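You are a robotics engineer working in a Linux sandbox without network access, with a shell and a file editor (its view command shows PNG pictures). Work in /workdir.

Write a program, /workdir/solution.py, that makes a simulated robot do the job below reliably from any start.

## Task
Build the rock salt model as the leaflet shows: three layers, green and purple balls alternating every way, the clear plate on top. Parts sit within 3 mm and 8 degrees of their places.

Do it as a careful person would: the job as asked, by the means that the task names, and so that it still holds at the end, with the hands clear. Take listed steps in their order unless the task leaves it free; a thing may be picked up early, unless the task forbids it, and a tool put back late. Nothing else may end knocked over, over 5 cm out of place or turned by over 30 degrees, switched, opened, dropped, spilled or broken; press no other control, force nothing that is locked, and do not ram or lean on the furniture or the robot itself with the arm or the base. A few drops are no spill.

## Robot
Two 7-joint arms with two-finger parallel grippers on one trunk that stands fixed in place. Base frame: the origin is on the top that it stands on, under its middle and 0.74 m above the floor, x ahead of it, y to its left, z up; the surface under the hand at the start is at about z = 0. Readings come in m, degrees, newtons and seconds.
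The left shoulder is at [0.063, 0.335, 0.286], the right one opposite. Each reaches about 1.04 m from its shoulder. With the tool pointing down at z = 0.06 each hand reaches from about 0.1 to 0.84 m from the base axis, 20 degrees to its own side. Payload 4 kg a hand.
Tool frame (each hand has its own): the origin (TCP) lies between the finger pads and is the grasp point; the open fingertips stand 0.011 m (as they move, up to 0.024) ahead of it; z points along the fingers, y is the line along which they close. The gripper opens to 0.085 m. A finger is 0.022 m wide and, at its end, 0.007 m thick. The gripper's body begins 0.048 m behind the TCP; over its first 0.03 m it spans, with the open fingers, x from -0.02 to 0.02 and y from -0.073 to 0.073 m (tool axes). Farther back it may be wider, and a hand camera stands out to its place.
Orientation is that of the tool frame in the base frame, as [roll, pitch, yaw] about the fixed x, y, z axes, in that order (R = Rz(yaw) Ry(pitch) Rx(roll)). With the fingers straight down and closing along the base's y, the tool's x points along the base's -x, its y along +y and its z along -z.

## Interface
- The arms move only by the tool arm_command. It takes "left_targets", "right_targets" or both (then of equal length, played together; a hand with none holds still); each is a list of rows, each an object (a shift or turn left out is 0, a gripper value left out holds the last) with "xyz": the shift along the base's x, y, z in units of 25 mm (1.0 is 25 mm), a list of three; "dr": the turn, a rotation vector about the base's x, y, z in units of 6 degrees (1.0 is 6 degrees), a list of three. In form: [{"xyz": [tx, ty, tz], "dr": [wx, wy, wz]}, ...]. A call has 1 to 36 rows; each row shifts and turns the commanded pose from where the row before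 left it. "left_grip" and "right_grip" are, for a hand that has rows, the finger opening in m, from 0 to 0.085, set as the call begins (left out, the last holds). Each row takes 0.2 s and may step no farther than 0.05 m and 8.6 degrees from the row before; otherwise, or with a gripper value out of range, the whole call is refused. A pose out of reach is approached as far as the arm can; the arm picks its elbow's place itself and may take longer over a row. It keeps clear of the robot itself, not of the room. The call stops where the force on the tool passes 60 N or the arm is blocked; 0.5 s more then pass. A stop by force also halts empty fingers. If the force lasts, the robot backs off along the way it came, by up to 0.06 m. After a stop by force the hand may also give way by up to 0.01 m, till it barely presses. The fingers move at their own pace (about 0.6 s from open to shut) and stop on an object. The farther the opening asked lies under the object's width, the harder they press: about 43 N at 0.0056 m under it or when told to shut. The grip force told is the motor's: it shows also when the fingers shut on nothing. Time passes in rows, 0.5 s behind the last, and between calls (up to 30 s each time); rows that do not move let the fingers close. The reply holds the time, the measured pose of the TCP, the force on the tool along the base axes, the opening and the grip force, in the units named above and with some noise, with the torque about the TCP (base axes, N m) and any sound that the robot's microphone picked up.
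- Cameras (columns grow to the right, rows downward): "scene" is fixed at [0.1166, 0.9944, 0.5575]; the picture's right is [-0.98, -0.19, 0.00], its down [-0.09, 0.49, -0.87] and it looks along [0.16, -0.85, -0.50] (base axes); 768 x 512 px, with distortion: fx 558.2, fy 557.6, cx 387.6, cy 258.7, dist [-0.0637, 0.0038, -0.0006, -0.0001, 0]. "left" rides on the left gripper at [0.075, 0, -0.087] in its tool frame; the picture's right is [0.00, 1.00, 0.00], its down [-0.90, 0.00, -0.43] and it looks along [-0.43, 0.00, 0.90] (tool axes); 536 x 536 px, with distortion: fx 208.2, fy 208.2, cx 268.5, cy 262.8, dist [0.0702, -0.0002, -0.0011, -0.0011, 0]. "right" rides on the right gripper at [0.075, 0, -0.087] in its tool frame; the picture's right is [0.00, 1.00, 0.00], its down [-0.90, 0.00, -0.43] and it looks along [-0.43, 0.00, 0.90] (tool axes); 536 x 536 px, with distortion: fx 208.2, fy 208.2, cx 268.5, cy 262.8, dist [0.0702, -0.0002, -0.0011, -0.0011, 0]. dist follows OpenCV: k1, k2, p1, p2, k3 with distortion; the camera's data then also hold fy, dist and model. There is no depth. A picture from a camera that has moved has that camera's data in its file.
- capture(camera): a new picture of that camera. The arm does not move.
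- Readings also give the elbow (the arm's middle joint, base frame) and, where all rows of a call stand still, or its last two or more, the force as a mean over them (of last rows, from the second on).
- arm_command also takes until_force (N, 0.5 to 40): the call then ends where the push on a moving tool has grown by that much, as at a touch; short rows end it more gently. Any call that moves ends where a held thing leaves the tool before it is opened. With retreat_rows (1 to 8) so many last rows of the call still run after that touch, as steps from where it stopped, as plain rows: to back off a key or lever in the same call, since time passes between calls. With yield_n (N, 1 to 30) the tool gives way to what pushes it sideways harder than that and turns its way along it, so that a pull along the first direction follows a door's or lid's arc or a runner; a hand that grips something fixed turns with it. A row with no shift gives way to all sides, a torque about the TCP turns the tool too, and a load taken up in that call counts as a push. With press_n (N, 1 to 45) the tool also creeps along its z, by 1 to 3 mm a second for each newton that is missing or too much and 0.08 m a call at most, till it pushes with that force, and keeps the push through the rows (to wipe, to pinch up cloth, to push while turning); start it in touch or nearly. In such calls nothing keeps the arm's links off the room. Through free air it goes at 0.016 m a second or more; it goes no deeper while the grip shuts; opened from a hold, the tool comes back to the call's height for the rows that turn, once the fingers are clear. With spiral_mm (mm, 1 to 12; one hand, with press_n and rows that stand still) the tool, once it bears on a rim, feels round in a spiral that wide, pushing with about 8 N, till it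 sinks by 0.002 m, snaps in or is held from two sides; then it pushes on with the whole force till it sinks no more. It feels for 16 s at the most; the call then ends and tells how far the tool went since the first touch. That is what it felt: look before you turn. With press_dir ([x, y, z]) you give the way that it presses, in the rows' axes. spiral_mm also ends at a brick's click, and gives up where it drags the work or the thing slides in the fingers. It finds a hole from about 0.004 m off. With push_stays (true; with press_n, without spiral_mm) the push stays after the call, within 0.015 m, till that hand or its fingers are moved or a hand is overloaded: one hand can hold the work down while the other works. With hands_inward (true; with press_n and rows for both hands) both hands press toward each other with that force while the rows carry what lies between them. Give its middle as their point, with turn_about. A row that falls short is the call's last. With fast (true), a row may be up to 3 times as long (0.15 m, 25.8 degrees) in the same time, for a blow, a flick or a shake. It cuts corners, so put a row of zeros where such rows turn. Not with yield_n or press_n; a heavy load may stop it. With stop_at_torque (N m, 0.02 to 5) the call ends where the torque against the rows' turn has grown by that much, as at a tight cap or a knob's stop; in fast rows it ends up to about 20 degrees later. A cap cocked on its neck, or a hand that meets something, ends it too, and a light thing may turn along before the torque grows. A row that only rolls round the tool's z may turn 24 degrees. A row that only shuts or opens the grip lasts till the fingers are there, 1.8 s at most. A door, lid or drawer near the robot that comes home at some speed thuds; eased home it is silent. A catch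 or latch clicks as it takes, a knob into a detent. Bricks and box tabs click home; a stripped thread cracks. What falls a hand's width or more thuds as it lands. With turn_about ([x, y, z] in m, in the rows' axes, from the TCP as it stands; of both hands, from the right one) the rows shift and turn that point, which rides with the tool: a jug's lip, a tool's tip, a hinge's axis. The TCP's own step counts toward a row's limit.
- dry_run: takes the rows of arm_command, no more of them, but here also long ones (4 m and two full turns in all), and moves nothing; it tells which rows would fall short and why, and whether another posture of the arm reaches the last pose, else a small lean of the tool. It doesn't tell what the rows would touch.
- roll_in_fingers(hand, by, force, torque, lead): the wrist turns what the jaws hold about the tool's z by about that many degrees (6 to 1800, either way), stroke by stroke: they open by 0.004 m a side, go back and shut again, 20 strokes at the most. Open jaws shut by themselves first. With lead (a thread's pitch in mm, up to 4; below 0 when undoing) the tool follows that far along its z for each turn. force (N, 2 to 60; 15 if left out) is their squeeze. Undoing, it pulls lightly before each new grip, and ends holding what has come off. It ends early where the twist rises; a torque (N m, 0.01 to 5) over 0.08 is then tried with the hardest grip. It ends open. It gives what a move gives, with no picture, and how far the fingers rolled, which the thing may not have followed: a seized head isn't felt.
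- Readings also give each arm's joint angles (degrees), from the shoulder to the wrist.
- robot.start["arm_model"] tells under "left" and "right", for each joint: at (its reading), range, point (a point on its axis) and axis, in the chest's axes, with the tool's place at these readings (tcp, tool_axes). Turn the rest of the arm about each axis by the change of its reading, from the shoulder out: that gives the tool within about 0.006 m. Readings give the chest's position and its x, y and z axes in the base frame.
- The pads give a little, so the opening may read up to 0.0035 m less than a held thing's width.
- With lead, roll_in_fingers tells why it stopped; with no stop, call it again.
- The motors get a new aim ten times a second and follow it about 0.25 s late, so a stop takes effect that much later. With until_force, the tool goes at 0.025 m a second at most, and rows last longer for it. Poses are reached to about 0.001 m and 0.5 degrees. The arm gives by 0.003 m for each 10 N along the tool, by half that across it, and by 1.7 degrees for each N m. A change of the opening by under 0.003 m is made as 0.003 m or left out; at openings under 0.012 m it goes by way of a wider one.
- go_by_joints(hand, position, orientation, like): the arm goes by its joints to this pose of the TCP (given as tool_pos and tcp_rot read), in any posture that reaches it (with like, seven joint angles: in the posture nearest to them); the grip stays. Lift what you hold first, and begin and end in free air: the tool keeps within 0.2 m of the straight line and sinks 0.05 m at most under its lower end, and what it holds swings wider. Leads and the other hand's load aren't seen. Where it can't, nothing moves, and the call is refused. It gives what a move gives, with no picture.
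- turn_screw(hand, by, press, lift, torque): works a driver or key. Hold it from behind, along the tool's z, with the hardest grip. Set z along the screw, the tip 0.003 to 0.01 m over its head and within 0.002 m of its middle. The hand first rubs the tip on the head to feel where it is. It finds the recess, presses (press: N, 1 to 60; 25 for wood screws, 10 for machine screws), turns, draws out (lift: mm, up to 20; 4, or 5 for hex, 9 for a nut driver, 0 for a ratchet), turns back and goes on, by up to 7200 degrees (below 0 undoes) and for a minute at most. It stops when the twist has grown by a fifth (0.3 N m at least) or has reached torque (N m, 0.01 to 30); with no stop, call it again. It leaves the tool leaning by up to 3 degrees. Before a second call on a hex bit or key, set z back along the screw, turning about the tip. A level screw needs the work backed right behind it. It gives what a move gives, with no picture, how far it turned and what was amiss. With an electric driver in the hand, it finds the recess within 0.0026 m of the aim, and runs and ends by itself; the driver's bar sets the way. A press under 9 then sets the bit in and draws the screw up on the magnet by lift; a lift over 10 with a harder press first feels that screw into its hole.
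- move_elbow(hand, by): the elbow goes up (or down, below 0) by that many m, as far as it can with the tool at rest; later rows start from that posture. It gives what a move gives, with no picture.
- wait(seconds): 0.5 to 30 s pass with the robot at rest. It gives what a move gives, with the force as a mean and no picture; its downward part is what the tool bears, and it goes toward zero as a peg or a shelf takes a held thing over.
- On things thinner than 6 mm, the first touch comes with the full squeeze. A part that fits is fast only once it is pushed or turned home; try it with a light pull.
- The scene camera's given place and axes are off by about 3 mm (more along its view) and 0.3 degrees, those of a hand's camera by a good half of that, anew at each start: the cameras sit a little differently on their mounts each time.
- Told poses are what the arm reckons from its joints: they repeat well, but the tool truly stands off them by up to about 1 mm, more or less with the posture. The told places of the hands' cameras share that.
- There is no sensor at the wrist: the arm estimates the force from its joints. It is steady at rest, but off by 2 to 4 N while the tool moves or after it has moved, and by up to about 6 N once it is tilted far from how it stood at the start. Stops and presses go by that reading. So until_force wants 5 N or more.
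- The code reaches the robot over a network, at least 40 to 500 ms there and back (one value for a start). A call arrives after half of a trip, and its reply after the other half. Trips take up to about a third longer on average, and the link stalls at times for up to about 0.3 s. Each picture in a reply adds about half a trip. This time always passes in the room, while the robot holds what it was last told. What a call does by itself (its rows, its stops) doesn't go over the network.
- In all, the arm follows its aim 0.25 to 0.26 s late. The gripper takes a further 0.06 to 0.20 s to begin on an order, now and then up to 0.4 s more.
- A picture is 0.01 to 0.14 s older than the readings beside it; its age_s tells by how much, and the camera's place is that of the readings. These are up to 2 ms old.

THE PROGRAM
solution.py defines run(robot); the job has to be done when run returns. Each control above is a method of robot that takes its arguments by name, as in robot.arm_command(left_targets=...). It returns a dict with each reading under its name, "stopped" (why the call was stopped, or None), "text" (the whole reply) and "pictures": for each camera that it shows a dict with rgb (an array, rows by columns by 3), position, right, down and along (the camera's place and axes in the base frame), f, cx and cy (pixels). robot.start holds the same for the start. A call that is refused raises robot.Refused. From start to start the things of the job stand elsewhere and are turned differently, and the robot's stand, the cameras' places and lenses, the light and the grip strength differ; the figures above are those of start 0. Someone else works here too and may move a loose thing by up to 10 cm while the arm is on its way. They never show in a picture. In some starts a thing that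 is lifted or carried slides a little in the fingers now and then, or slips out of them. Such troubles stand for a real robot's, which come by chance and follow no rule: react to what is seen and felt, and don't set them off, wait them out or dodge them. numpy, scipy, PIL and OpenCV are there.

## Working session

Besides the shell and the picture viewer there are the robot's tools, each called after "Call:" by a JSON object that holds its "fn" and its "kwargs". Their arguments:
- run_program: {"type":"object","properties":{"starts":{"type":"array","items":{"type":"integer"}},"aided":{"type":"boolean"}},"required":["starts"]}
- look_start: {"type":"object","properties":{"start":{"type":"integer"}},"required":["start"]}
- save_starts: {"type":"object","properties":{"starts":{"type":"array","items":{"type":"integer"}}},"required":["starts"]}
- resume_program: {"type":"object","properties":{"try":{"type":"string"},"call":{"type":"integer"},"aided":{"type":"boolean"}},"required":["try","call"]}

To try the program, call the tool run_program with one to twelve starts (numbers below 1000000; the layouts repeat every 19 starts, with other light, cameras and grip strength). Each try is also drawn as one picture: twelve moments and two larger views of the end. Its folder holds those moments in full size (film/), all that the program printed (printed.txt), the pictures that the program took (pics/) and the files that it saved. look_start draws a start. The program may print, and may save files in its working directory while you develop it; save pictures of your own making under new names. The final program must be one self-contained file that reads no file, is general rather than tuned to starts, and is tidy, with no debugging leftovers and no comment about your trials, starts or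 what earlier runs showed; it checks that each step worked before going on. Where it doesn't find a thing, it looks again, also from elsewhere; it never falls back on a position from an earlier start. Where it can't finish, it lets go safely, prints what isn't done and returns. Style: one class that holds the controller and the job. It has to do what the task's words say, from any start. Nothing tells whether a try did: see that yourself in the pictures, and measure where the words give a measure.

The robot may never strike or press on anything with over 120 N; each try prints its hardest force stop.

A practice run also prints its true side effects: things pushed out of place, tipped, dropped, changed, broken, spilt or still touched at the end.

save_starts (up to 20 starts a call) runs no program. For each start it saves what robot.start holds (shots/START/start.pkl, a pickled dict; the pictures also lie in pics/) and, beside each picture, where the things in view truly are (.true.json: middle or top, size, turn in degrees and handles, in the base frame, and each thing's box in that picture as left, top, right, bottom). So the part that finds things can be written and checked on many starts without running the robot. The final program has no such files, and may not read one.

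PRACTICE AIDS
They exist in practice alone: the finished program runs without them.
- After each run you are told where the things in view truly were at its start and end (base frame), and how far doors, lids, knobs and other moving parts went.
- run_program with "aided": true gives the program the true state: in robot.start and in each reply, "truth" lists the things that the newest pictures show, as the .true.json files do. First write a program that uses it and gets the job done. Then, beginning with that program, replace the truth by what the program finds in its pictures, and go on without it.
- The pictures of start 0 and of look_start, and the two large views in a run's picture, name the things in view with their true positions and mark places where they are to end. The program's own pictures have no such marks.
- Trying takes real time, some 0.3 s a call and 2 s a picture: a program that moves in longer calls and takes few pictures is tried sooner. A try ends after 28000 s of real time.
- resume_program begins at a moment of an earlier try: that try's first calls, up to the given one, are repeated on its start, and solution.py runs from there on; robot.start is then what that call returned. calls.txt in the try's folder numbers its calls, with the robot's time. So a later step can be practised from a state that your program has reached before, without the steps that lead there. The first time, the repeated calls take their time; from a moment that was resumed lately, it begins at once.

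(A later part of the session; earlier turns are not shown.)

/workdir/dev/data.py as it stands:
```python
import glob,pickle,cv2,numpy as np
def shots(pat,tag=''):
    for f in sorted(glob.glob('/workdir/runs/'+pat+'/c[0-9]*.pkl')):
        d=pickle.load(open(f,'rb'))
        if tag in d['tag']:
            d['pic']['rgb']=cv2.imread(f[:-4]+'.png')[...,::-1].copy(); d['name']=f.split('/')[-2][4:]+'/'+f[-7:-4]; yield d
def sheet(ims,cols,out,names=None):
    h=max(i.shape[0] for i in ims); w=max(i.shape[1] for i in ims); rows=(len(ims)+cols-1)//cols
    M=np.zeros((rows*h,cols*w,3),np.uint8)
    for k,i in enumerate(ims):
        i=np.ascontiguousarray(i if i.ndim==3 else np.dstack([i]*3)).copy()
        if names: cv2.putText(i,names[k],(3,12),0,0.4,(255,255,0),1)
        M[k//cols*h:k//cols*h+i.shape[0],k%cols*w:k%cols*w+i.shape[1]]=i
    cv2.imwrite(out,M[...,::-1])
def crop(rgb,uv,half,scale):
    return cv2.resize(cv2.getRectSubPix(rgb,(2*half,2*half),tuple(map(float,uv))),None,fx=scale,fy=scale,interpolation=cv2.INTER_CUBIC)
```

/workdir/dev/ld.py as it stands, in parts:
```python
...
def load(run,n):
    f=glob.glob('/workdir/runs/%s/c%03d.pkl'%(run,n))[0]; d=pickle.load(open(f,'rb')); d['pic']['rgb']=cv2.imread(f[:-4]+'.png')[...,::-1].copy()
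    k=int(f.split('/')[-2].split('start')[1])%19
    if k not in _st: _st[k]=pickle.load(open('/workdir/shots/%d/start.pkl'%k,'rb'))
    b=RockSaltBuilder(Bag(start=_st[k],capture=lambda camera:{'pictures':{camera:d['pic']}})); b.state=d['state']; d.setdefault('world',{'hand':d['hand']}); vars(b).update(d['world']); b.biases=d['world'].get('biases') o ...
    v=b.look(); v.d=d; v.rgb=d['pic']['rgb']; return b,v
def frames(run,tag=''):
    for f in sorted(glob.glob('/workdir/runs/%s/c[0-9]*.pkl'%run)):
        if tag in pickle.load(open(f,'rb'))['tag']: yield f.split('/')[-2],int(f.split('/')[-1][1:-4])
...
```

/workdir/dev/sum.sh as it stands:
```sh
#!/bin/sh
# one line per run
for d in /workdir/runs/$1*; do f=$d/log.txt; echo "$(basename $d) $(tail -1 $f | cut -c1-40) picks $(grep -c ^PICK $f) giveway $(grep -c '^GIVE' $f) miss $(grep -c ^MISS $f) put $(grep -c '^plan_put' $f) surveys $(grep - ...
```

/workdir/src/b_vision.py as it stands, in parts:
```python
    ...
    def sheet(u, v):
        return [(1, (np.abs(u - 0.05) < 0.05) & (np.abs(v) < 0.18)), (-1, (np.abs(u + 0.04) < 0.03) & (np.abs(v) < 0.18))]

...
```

```bash
cd /workdir && sh dev/sum.sh 012; grep -h "UNWIND\|RECOUNT\|INSPECT" runs/012*/log.txt | cut -c1-140; awk '/not held/,0' runs/012_start53/log.txt | grep -v "  #" | cut -c1-230 | head -30
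```

```text
012_start40 END calls 305 pics 90 cpu 42 picks 13 giveway 0 miss 0 put 0 surveys 1 unseen 0 nobase 2 lost 0 minshow 0.51
012_start41 END calls 358 pics 102 cpu 55 picks 17 giveway 1 miss 0 put 4 surveys 1 unseen 0 nobase 8 lost 0 minshow 0.53
012_start45 END calls 365 pics 103 cpu 59 picks 17 giveway 0 miss 0 put 6 surveys 1 unseen 0 nobase 5 lost 0 minshow 0.52
012_start48 END calls 364 pics 102 cpu 56 picks 16 giveway 0 miss 0 put 6 surveys 1 unseen 0 nobase 6 lost 0 minshow 0.46
012_start49 END calls 416 pics 126 cpu 60 picks 17 giveway 1 miss 3 put 2 surveys 3 unseen 0 nobase 3 lost 2 minshow 0.47
012_start50 END calls 302 pics 92 cpu 44 picks 13 giveway 0 miss 0 put 0 surveys 1 unseen 0 nobase 4 lost 0 minshow 0.49
012_start51 END calls 325 pics 96 cpu 45 picks 16 giveway 0 miss 0 put 2 surveys 1 unseen 0 nobase 4 lost 0 minshow 0.55
012_start52 END calls 324 pics 94 cpu 50 picks 14 giveway 0 miss 0 put 2 surveys 1 unseen 0 nobase 6 lost 0 minshow 0.51
012_start53 END calls 414 pics 134 cpu 72 picks 13 giveway 0 miss 0 put 2 surveys 6 unseen 0 nobase 5 lost 1 minshow 0.33
012_start54 END calls 330 pics 95 cpu 41 picks 14 giveway 0 miss 0 put 2 surveys 1 unseen 0 nobase 0 lost 0 minshow 0.48
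012_start55 END calls 339 pics 105 cpu 52 picks 14 giveway 1 miss 0 put 0 surveys 2 unseen 0 nobase 6 lost 1 minshow 0.42
012_start56 END calls 322 pics 94 cpu 53 picks 14 giveway 0 miss 0 put 2 surveys 1 unseen 0 nobase 8 lost 0 minshow 0.40
UNWIND [-68.1, 29.0, -80.1, 110.4, 31.0, 67.4, 111.2] [-34.8, 1.5, -35.1, 103.3, 0.8, 75.6, 134.3]
UNWIND [-35.5, 10.4, -81.9, 120.3, 11.9, 58.8, 95.3] [-25.8, 0.9, -25.9, 103.5, 0.3, 75.9, 147.8]
INSPECT [2 2 2 2] False
INSPECT [3 3 3 3] False
UNWIND [-38.4, 34.8, -96.8, 89.4, 34.8, 94.5, 123.2] [-32.1, 1.2, -32.4, 102.7, 0.7, 76.2, -175.5]
INSPECT [3 2 3 2] False
INSPECT [3 3 3 2] False
UNWIND [94.8, -22.1, 111.0, 87.6, 21.0, 84.4, -19.2] [34.9, -0.9, 35.0, 104.9, 0.6, 75.9, -35.0]
INSPECT [3 3 3 2] False
UNWIND [160.4, -45.7, 80.5, 86.6, 45.6, 99.2, -54.6] [26.1, -0.7, 25.9, 104.9, 0.8, 75.7, 19.6]
INSPECT [3 3 3 2] False
UNWIND [96.7, -20.4, 115.8, 87.7, 18.3, 83.6, -16.5] [23.4, -0.6, 23.6, 104.8, 0.4, 75.9, -34.9]
INSPECT [3 3 3 2] False
UNWIND [104.5, -16.8, 128.4, 87.1, 13.5, 82.6, -11.8] [14.9, -0.5, 15.3, 104.6, -0.2, 75.7, -34.8]
INSPECT [1 1 1 2] False
SAY purple: not held
base True {centre=[0.3301 0.1252 0.0000] yaw=95.932}
base True {centre=[0.3305 0.1256 0.0000] yaw=95.598}
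INSPECT [3 2 3 2] False
SURVEY {centre=[0.4470 0.0100 0.0000] yaw=7.000} {centre=[0.3305 0.1256 0.0000] yaw=95.598} {centre=[0.2391 -0.1125 0.0000] yaw=73.488} {centre=[0.2974 0.3388 0.0000] yaw=89.128} 
    {kind=purple centre=[0.2860 0.1998 0.0230] ax=[0.9  0.44 0.01]}
    {kind=purple centre=[0.3559 0.3580 0.0220] ax=[0. 0. 1.]}
    {kind=plate centre=[0.3510 -0.2974 0.0000] ax=[-0.  0.  1.]} 
 {'left': array([ 0.    ,  0.0024,  0.0027, -0.0013, -0.0016,  0.002 ]), 'right': array([ 0.0005,  0.0009, -0.0001,  0.0002,  0.0015,  0.0012])}
PICK {part={kind=purple centre=[0.3559 0.3580 0.0220] ax=[0. 0. 1.]} hand=left pose=[0.3592 0.3580 0.0402 0.0000 -10.0 0.0000] cost=1.819} [3 2 3 2]
base True {centre=[0.3301 0.1244 0.0000] yaw=96.124}
measure True {kind=purple centre=[0.3557 0.3579 0.0220] ax=[0. 0. 1.]} true-est [ 0.3  1.1 -0. ] tilt 0
measure True {kind=purple centre=[0.3558 0.3579 0.0220] ax=[0. 0. 1.]} true-est [0.2 1.1 0. ] tilt 0
measure True {kind=purple centre=[0.3560 0.3582 0.0220] ax=[0. 0. 1.]} true-est [0.  0.8 0. ] tilt 0
hold {kind=purple centre=[0.0002 -0.0000 0.0187] ax=[-0.18 -0.   -0.98]}
plan_install {kind=purple rod=1 turn=135 pose=[0.3086 0.0978 0.1494 -128.9 -10.2 0.0984]}
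held {kind=purple centre=[-0.0009 0.0001 0.0185] ax=[-0.18 -0.   -0.98]} sh 1.00 n 21 true-est [-0.2  0.4  0.8] tilt 0
base True {centre=[0.3301 0.1254 0.0000] yaw=95.611}
thread [0. 0. 0.]
shows_more 0.68
SAY purple: in place
base True {centre=[0.3286 0.1252 0.0000] yaw=95.270}
base True {centre=[0.3302 0.1248 0.0000] yaw=95.946}
INSPECT [3 3 3 2] False
SURVEY {centre=[0.4470 0.0070 0.0000] yaw=7.000} {centre=[0.3302 0.1248 0.0000] yaw=95.946} {centre=[0.2373 -0.1114 0.0000] yaw=72.982} {centre=[0.2981 0.3402 0.0000] yaw=89.289} 
    {kind=purple centre=[0.2836 0.2001 0.0110] ax=[ 0.9   0.45 -0.01]}
    {kind=plate centre=[0.3513 -0.2985 0.0000] ax=[ 0. -0.  1.]} 
 {'left': array([ 0.    ,  0.0024,  0.0027, -0.0013, -0.0016,  0.002 ]), 'right': array([ 0.0005,  0.0009, -0.0001,  0.0002,  0.0015,  0.0012])}
base True {centre=[0.3302 0.1250 0.0000] yaw=96.061}
UNWIND [94.8, -22.1, 111.0, 87.6, 21.0, 84.4, -19.2] [34.9, -0.9, 35.0, 104.9, 0.6, 75.9, -35.0]
```

```bash
cd /workdir && cat > dev/t2.py <<'E'
from ld import *
F=list(frames('012_start53','circle'))
ims=[]
for r,n in F[-3:]:
    b,v=load(r,n); ims.append(v.rgb)
sheet(ims,3,'/tmp/a.png')
E
python dev/t2.py
```

```text
(no output)
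```

View /tmp/a.png

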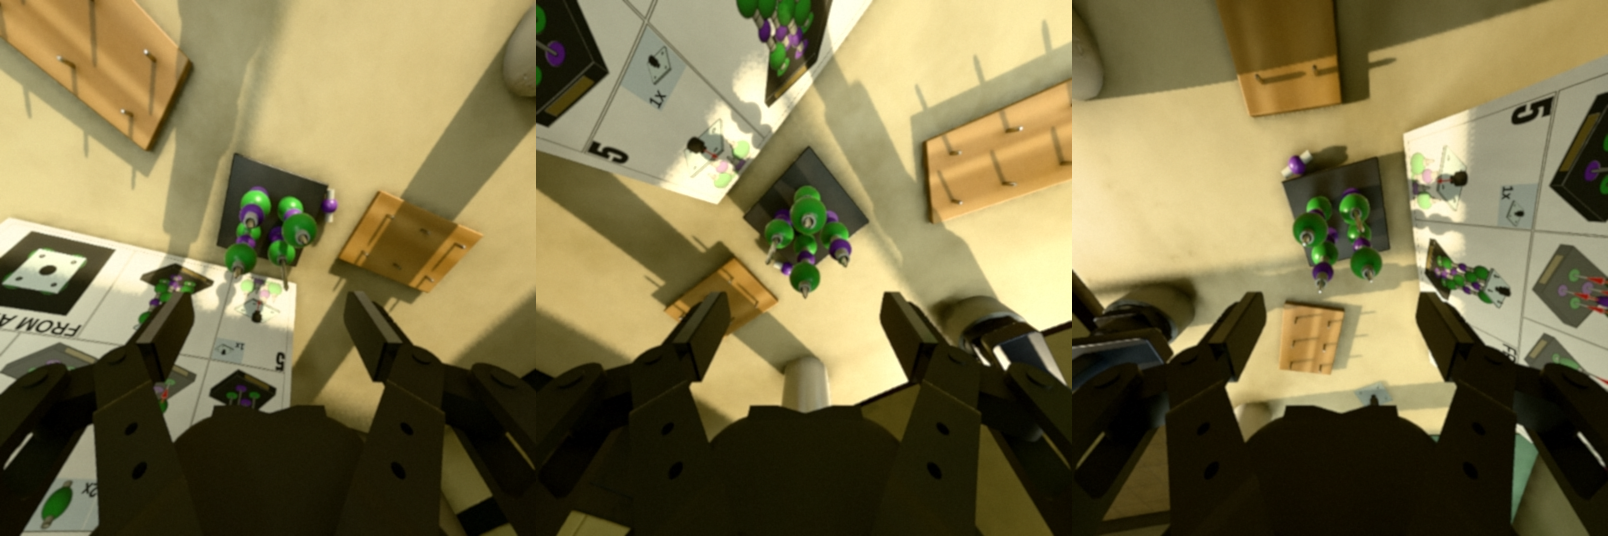

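```bash
cd /workdir && wc -l src/*.py && cat src/a_head.py src/d_space.py
```

```text
  217 src/a_head.py
  294 src/b_vision.py
  235 src/c_fits.py
  131 src/d_space.py
  637 src/f_job.py
 1514 total
"""Builds the rock salt model: twelve balls threaded on four rods, layer by layer, then the top plate.

Lengths are in metres and angles in degrees. A tool pose is [x, y, z, heading, lean, roll]: heading
is the bearing of the side that carries the camera, and lean tips the tool so that the camera rises.
"""
from contextlib import suppress
from itertools import product
from types import SimpleNamespace as Bag

import cv2
import numpy as np
from scipy.spatial.transform import Rotation

HANDS = ("left", "right")
OTHER = dict(zip(HANDS, reversed(HANDS)))
SIDE = {"left": 1.0, "right": -1.0}
UP = np.array([0.0, 0.0, 1.0])
FLIP = np.diag([1.0, -1.0, -1.0])

# The kit.
COLOURS = ("green", "purple")
RADIUS = {"green": 0.016, "purple": 0.011, "plate": 0.009}  # where each part is gripped
SLEEVE_HALF, SLEEVE_RADIUS, BORE_RADIUS = 0.022, 0.0055, 0.0036
BASE_HALF, BASE_TOP, DOT_RADIUS = 0.0642, 0.020, 0.0141
PITCH, ROD_TOP, ROD_RADIUS, LAYERS = 0.044, 0.166, 0.0025, 3
PLATE_HALF, PLATE_THICK, HOLE_RADIUS = 0.0342, 0.004, 0.0026
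KNOB_MIDDLE, KNOB_TOP, PLATE_SEAT = 0.02, 0.027, BASE_TOP + LAYERS * PITCH
BOARD_HALF, BOARD_TOP, PEG_TOP = np.array([0.085, 0.055]), 0.012, 0.028
PEGS = np.array([[x, y, 0.0] for x in (-0.056, 0.0, 0.056) for y in (-0.03, 0.03)])
LEAFLET_HALF, LEAFLET_DEPTH, LEAFLET_TOP = 0.21, 0.193, 0.265

# The part of the table that is searched, as (x, y) of two corners.
AREA = np.array([[-0.04, -0.68], [0.76, 0.68]])
AHEAD = np.array([[0.3, -0.68], [0.8, 0.68]])  # where the leaflet stands

RIM_POINTS = 64  # places at which a ball's outline is sought

# The hands.
FINGER_AHEAD = 0.024  # fingertips ahead of the TCP, at the openings used for gripping
CAMERA_PLACE = np.array([0.075, 0.0, -0.087])
WIDE = 0.085
TRANSIT, HIGH = 0.23, 0.32  # TCP heights that clear the rods, and everything
GAP, SQUEEZE = 0.011, 0.007  # opening beyond a part's width, and grip under it
HOVER = 0.065  # length of the slow approach to a part
TOUCH = 7.0  # newtons that end a careful move
LOWEST = 0.124  # TCP height at which the palm still clears a rod's tip
PARK = (0.39, 0.56, 0.34, 35.0)
# Places (x, y, z, heading) from which the left hand looks the table over; the right one mirrors them.
TOURS = (((0.30, 0.47, 0.33, 110.0), (0.33, 0.27, 0.33, 0.0), (0.28, 0.10, 0.33, -100.0)),
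         ((0.26, 0.54, 0.33, 170.0), (0.42, 0.40, 0.33, 40.0), (0.42, 0.12, 0.33, -20.0), (0.22, 0.12, 0.33, -165.0)))

PATIENCE = 14  # rounds without progress after which the job is given up

# Ways to grip: the tool's lean, and how far the fingertips reach past the grip point (with a cost).
LEANS = (0, -10, 10, -20, 20, -28, 28, -36, 36, -44, 44)
DEPTHS = {0.012: 0.0, 0.0085: 0.15, 0.0055: 0.4}
# What a grip costs, by the lean at which the tool will then hold the part upright. A slight lean
# goes straight to the rods, a greater one needs a second grip, and beyond that it takes a third.
UPRIGHT_COSTS = {-50: 4.5, -44: 1.8, -20: 1.2, -10: 0.9, 0: 0.0, 10: 0.9, 20: 1.2, 44: 1.8, 64: 2.1, 71: 2.5, 74: 4.5}
# Where a part is sought between the fingers, from where it was last seen (tool frame).
SLIDES = np.array([[0, 0, 0], [0, 0, 7], [0, 0, 14], [0, 0, -7], [-7, 0, 0], [7, 0, 0]]) / 1000
# Offsets (towards the camera, sideways) at which a part is offered to the rods, one try after another.
NUDGES = ((0, 0), (0, 0), (0.003, 0), (-0.003, 0), (0, 0.003), (0, -0.003))


# ---------------------------------------------------------------- geometry

def unit(v):
    return v / np.maximum(np.linalg.norm(v, axis=-1, keepdims=True), 1e-12)


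def dot(a, b):
    return np.sum(a * b, axis=-1)


def wrap(angle, period=360.0):
    return (angle + period / 2) % period - period / 2


def bearing(v):
    return np.degrees(np.arctan2(v[..., 1], v[..., 0]))


def level(angle):
    """The horizontal unit vector of that bearing."""
    a = np.radians(angle)
    return np.stack([np.cos(a), np.sin(a), np.zeros_like(a)], -1)


def spin(angle):
    """The rotation about the vertical by that angle."""
    return np.stack(np.broadcast_arrays(level(angle), level(angle + 90.0), UP), -1)


def at_height(point, z):
    return np.array([point[0], point[1], z])


def apart(a, b):
    """The horizontal distance between two points."""
    return np.linalg.norm((a - b)[..., :2], axis=-1)


def angle_between(a, b):
    return np.degrees(np.arccos(np.clip(dot(unit(a), unit(b)), -1, 1)))


def across(axis):
    """Two unit vectors square to the axis and to each other."""
    first = unit(np.cross(axis, [0.53, 0.61, 0.59]))
    return first, np.cross(axis, first)


def ring(axis, count):
    """Unit vectors all round the axis."""
    first, second = across(axis)
    a = np.linspace(0, 2 * np.pi, count, endpoint=False)[:, None]
    return first[..., None, :] * np.cos(a) + second[..., None, :] * np.sin(a)


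def make_pose(point, heading, lean=0.0, roll=0.0):
    return np.array([*point, heading, lean, roll], float)


def shifted(pose, shift):
    return pose + np.concatenate([shift, np.zeros_like(shift)], -1)


def raised(pose, z):
    """The pose, lifted to that height if it is lower."""
    return np.maximum(pose, [-np.inf, -np.inf, z, -np.inf, -np.inf, -np.inf])


def drawn_back(pose, length):
    return shifted(pose, -length * tool_axes(pose)[..., 2])


def tool_axes(pose):
    turns = Rotation.from_euler("ZXY", (pose[..., [3, 5, 4]] * [1, 1, -1]).reshape(-1, 3), degrees=True)
    return turns.as_matrix().reshape(*pose.shape[:-1], 3, 3) @ FLIP


def pose_of(point, axes):
    angles = Rotation.from_matrix(axes @ FLIP).as_euler("ZXY", degrees=True)
    return np.concatenate([point, angles[..., [0, 2, 1]] * [1, -1, 1]], -1)


def near(a, b, distance, angle):
    """Whether two poses lie within that distance and that angle of each other."""
    turn = Rotation.from_matrix(tool_axes(a).T @ tool_axes(b)).magnitude()
    return np.linalg.norm(a[:3] - b[:3]) <= distance and np.degrees(turn) <= angle


def read_pose(state, hand):
    axes = Rotation.from_euler("xyz", state[hand + "_tcp_rot"], degrees=True).as_matrix()
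    return pose_of(np.array(state[hand + "_tool_pos"]), axes)


def reading_bias(state, hand):
    """The small shift that brings a hand's readings into line with the told places of its camera."""
    pose = read_pose(state, hand)
    return np.clip(state["pictures"][hand]["position"] - pose[:3] - tool_axes(pose) @ CAMERA_PLACE, -0.002, 0.002)


def line(a, b, step=0.035, turn=7.0):
    """Poses from a to b, no more than a row apart."""
    count = max(np.linalg.norm(b[:3] - a[:3]) / step, np.linalg.norm(b[3:] - a[3:]) / turn, 1)
    return np.linspace(a, b, int(np.ceil(count)) + 1)


def part_axes(axis, beside):
    """Axes whose third is the given one, and whose second is as near as can be to beside."""
    first = unit(np.cross(beside, axis))
    return np.column_stack([first, np.cross(axis, first), axis])


def held_axes(axis):
    """A held ball's axes in the tool frame, with that end of its sleeve up which is easier to turn up."""
    return part_axes(axis * np.sign(dot(axis, [0.2, 0.0, -1.0])), [0.0, -1.0, 0.0])


def grip_point(part):
    return part.centre + part.axes[:, 2] * (KNOB_MIDDLE if part.kind == "plate" else 0.0)


def rod_feet(base):
    """Where the rods stand. Rods 0 and 2 have the green dots."""
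    return base.centre + level(base.yaw + 45.0 + 90.0 * np.arange(4)) * PITCH / np.sqrt(2)


def seat(base, rod, layer):
    return at_height(rod_feet(base)[rod], BASE_TOP + PITCH * (layer + 0.5))


def colour_at(rod, layer):
    return COLOURS[(rod + layer) % 2]


def gripper_spheres(width):
    """Spheres (x, y, z, radius) in the tool frame that fill the hand at that opening, fingers first."""
    h = width / 2
    tip = min(np.sqrt(0.057 ** 2 - (h - 0.005) ** 2) - 0.032, 0.0245)
    half = [(x, h + 0.0035, tip - z, 0.0036) for x in (-0.0075, 0, 0.0075) for z in (0.003, 0.01, 0.017, 0.024)]
    half += [(x, h + y, tip - z, r) for x in (-0.005, 0.005) for y, z, r in ((0.006, 0.022, 0.005), (0.008, 0.031, 0.008))]
    half += [(x, h + y, tip - z, 0.011) for x in (-0.004, 0.004) for y, z in ((0.011, 0.041), (0.022, 0.051))]
    for t in np.linspace(0, 1, 6):
        y, z = np.array([h + 0.008, tip - 0.045]) * (1 - t) + np.array([0.013, -0.077]) * t
        half += [(x, y, z, 0.0075) for x in (-0.012, 0.012)]
    for t in (0.3, 0.65, 1.0):
        y, z = np.array([h + 0.022, tip - 0.051]) * (1 - t) + np.array([0.057, -0.07 - 0.3 * h]) * t
        half.append((0.0, y, z, 0.014))
    half += [(0.0, 0.028, -0.083, 0.024), (0.062, 0.024, -0.165, 0.028)]
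    half = np.array(half)
    middle = [(0, 0, -0.072, 0.022), (0, 0, -0.108, 0.04), (0.048, 0, -0.112, 0.018), (0.079, 0, -0.096, 0.025)]
    middle += [(0, 0, -z, 0.05) for z in (0.15, 0.19, 0.23, 0.27, 0.31)]
    return np.vstack([np.stack([half, half * [1, -1, 1, 1]], 1).reshape(-1, 4), middle])



# ---------------------------------------------------------------- room to move

def arm_geometry(start, hand):
    model = start["arm_model"][hand]
    points = np.array([*model["point"], model["tcp"]]) + start["chest position"]
    return Bag(shoulder=at_height(points[0], points[1, 2]), links=np.linalg.norm(np.diff(points[1::2], axis=0), axis=1),
               twist_sign=np.sign(np.dot(model["axis"][6], model["tool_axes"][2])))


def posture(arm, poses):
    """The arm at these tool poses with its elbow up: its wrist and elbow, and its last three joints' angles."""
    def angle(a, b, about):
        return np.degrees(np.arctan2(dot(np.cross(a, b), about), dot(a, b)))

    upper, fore, tool = arm.links
    _, closing, pointing = np.moveaxis(tool_axes(poses), -1, 0)
    wrist = poses[..., :3] - tool * pointing
    span = np.linalg.norm(wrist - arm.shoulder, axis=-1, keepdims=True)
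    towards = (wrist - arm.shoulder) / span
    normal = unit(np.cross(UP, towards))
    along = np.clip((upper ** 2 - fore ** 2 + span ** 2) / (2 * span), -upper, upper)
    elbow = arm.shoulder + towards * along + np.cross(towards, normal) * np.sqrt(upper ** 2 - along ** 2)
    forearm = unit(wrist - elbow)
    hinge = unit(np.cross(forearm, pointing))
    return Bag(wrist=wrist, elbow=elbow, span=span[..., 0], out=apart(wrist, arm.shoulder), roll=angle(normal, hinge, forearm),
               bend=angle(forearm, pointing, hinge), twist=angle(-hinge, closing, pointing))


def ease(limb):
    """How far a posture keeps from the arm's limits, in about degrees; below zero it is to be avoided."""
    return np.min([400 * (limb.span - 0.255), 400 * (0.73 - limb.span), 400 * (limb.out - 0.17), limb.bend - 18, 102 - limb.bend,
                   120 - np.abs(limb.roll), 150 - np.abs(limb.twist)], 0)


def swing(arm, a, b):
    """Poses from a to b that carry the wrist round the shoulder."""
    path = np.linspace(a, b, 60)
    back = arm.links[2] * tool_axes(path)[..., 2]
    ends = (path[:, :3] - back - arm.shoulder)[[0, -1]]
    wrist = level(np.linspace(*bearing(ends), 60)) * np.linspace(*np.linalg.norm(ends[:, :2], axis=1), 60)[:, None]
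    path[:, :2] = (arm.shoulder + wrist + back)[:, :2]
    count = max(60 * np.linalg.norm(np.diff(path[:, :3], axis=0), axis=1).max() / 0.04, np.linalg.norm(b[3:] - a[3:]) / 7)
    return np.array([np.interp(np.linspace(0, 59, int(count) + 2), np.arange(60), column) for column in path.T]).T


def part_capsules(part):
    axis = part.axes[:, 2]
    if part.kind != "plate":
        tip = axis * (SLEEVE_HALF - 0.003)
        return [(part.centre, part.centre, RADIUS[part.kind]), (part.centre - tip, part.centre + tip, SLEEVE_RADIUS)]
    along, beside = part.axes[:, 0] * PLATE_HALF, part.axes[:, 1] * PLATE_HALF
    strips = [(part.centre - along + beside * k, part.centre + along + beside * k, PLATE_THICK) for k in np.linspace(-1, 1, 11)]
    return strips + [(part.centre, grip_point(part), RADIUS["plate"] + 0.001)]


def part_spheres(part):
    """Spheres (x, y, z, radius) that cover a part."""
    if part.kind == "plate":
        return np.array([[*corner, 0.008] for corner in rod_feet(Bag(centre=np.zeros(3), yaw=0.0)) * 1.4 @ part.axes.T + part.centre])
    return np.array([[*(part.centre + part.axes[:, 2] * k * (SLEEVE_HALF - 0.004)), SLEEVE_RADIUS if k else RADIUS[part.kind]]
                     for k in (-1, 0, 1)])


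def limb_spheres(arm, poses, carried):
    """Centres and radii of spheres that fill the hand and the forearm at each of these poses."""
    limb = posture(arm, poses)
    hand = poses[..., None, :3] + carried[:, :3] @ np.swapaxes(tool_axes(poses), -1, -2)
    forearm = limb.wrist[..., None, :] + (limb.elbow - limb.wrist)[..., None, :] * np.linspace(0.12, 0.6, 5)[:, None]
    return np.concatenate([hand, forearm], -2), np.r_[carried[:, 3], [0.055] * 5]


def distances(points, solids):
    """How far each point is from the nearest of the solids, up to a hand's width."""
    flat = points.reshape(-1, 3)
    nearest = np.full(len(flat), 0.1)
    low, high = flat.min(0) - 0.1, flat.max(0) + 0.1
    for start, end, radius in solids.capsules:
        if (np.maximum(start, end) + radius > low).all() and (np.minimum(start, end) - radius < high).all():
            way = unit(end - start)
            along = np.clip((flat - start) @ way, 0, np.linalg.norm(end - start))
            nearest = np.minimum(nearest, np.linalg.norm(flat - start - along[:, None] * way, axis=1) - radius)
    for slab, half, top in solids.slabs:
        beyond = np.abs((flat - slab.centre) @ spin(slab.yaw)) - [*np.resize(half, 2), top]
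        nearest = np.minimum(nearest, np.linalg.norm(np.maximum(beyond, 0), axis=1) + np.minimum(beyond.max(1), 0))
    if solids.leaflet:
        u, v, z = ((flat - solids.leaflet.centre) @ spin(solids.leaflet.yaw)).T
        face = (z * LEAFLET_DEPTH - u * LEAFLET_TOP) / np.hypot(LEAFLET_DEPTH, LEAFLET_TOP)
        nearest = np.minimum(nearest, np.max([face, np.abs(v) - LEAFLET_HALF, u - LEAFLET_DEPTH, z - LEAFLET_TOP], 0) - 0.008)
    return nearest.reshape(points.shape[:-1])


def open_hand(kind):
    """The hand's spheres as it opens for a part of that kind."""
    return gripper_spheres(2 * RADIUS[kind] + GAP)


def grasps(part, like=None):
    """Tool poses that grip a part, and their costs; given a pose, only those that resemble it."""
    axis = part.axes[:, 2]
    standing = axis[2] > 0.8
    headings = np.arange(0.0, 360.0, 15.0) if standing else bearing(axis) + np.array([0.0, 180.0])
    if like is not None:
        headings = headings[np.abs(wrap(headings - like[3])) < (1 if standing else 25)]
    poses, costs = [], []
    for heading, lean, depth in product(headings, LEANS if like is None else [like[4]], DEPTHS):
        tilt = np.degrees(np.arctan2(dot(axis, level(heading)), axis[2]))
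        upright = wrap(lean + tilt - 12, 180) + 12
        poses.append(drawn_back(make_pose(grip_point(part), heading, lean), FINGER_AHEAD - depth))
        costs.append(np.interp(upright, *zip(*UPRIGHT_COSTS.items())) + DEPTHS[depth] + (0 if standing else 0.02 * abs(lean)))
    return np.array(poses), np.array(costs)


def cheapest(arm, routes, costs, carried, solids):
    """Of these routes (rows of poses) the best that the arm can take: its index and its whole cost."""
    limb = posture(arm, routes)
    slack = ease(limb).min(1)
    costs = np.where(slack < 0, np.inf, costs + 0.2 * np.clip(1 - slack / 20, 0, 1))
    order = np.argsort(costs)[:min(np.isfinite(costs).sum(), 1500)]
    best = None, np.inf
    for batch in (order[k:k + 30] for k in range(0, len(order), 30)):
        if costs[batch[0]] >= best[1]:
            break
        centres, radii = limb_spheres(arm, routes[batch], carried)
        gap = (np.minimum(distances(centres, solids), centres[..., 2]) - radii).min((1, 2))
        astray = np.clip((np.abs(centres[..., 1]) + radii).max((1, 2)) - 0.6, 0, None)
        total = costs[batch] + np.interp(gap, [-0.0015, 0.0, 0.002, 0.007], [4.0, 1.6, 0.6, 0.0], np.inf) + 20 * astray
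        if total.min() < best[1]:
            best = batch[total.argmin()], total.min()
    return best
```

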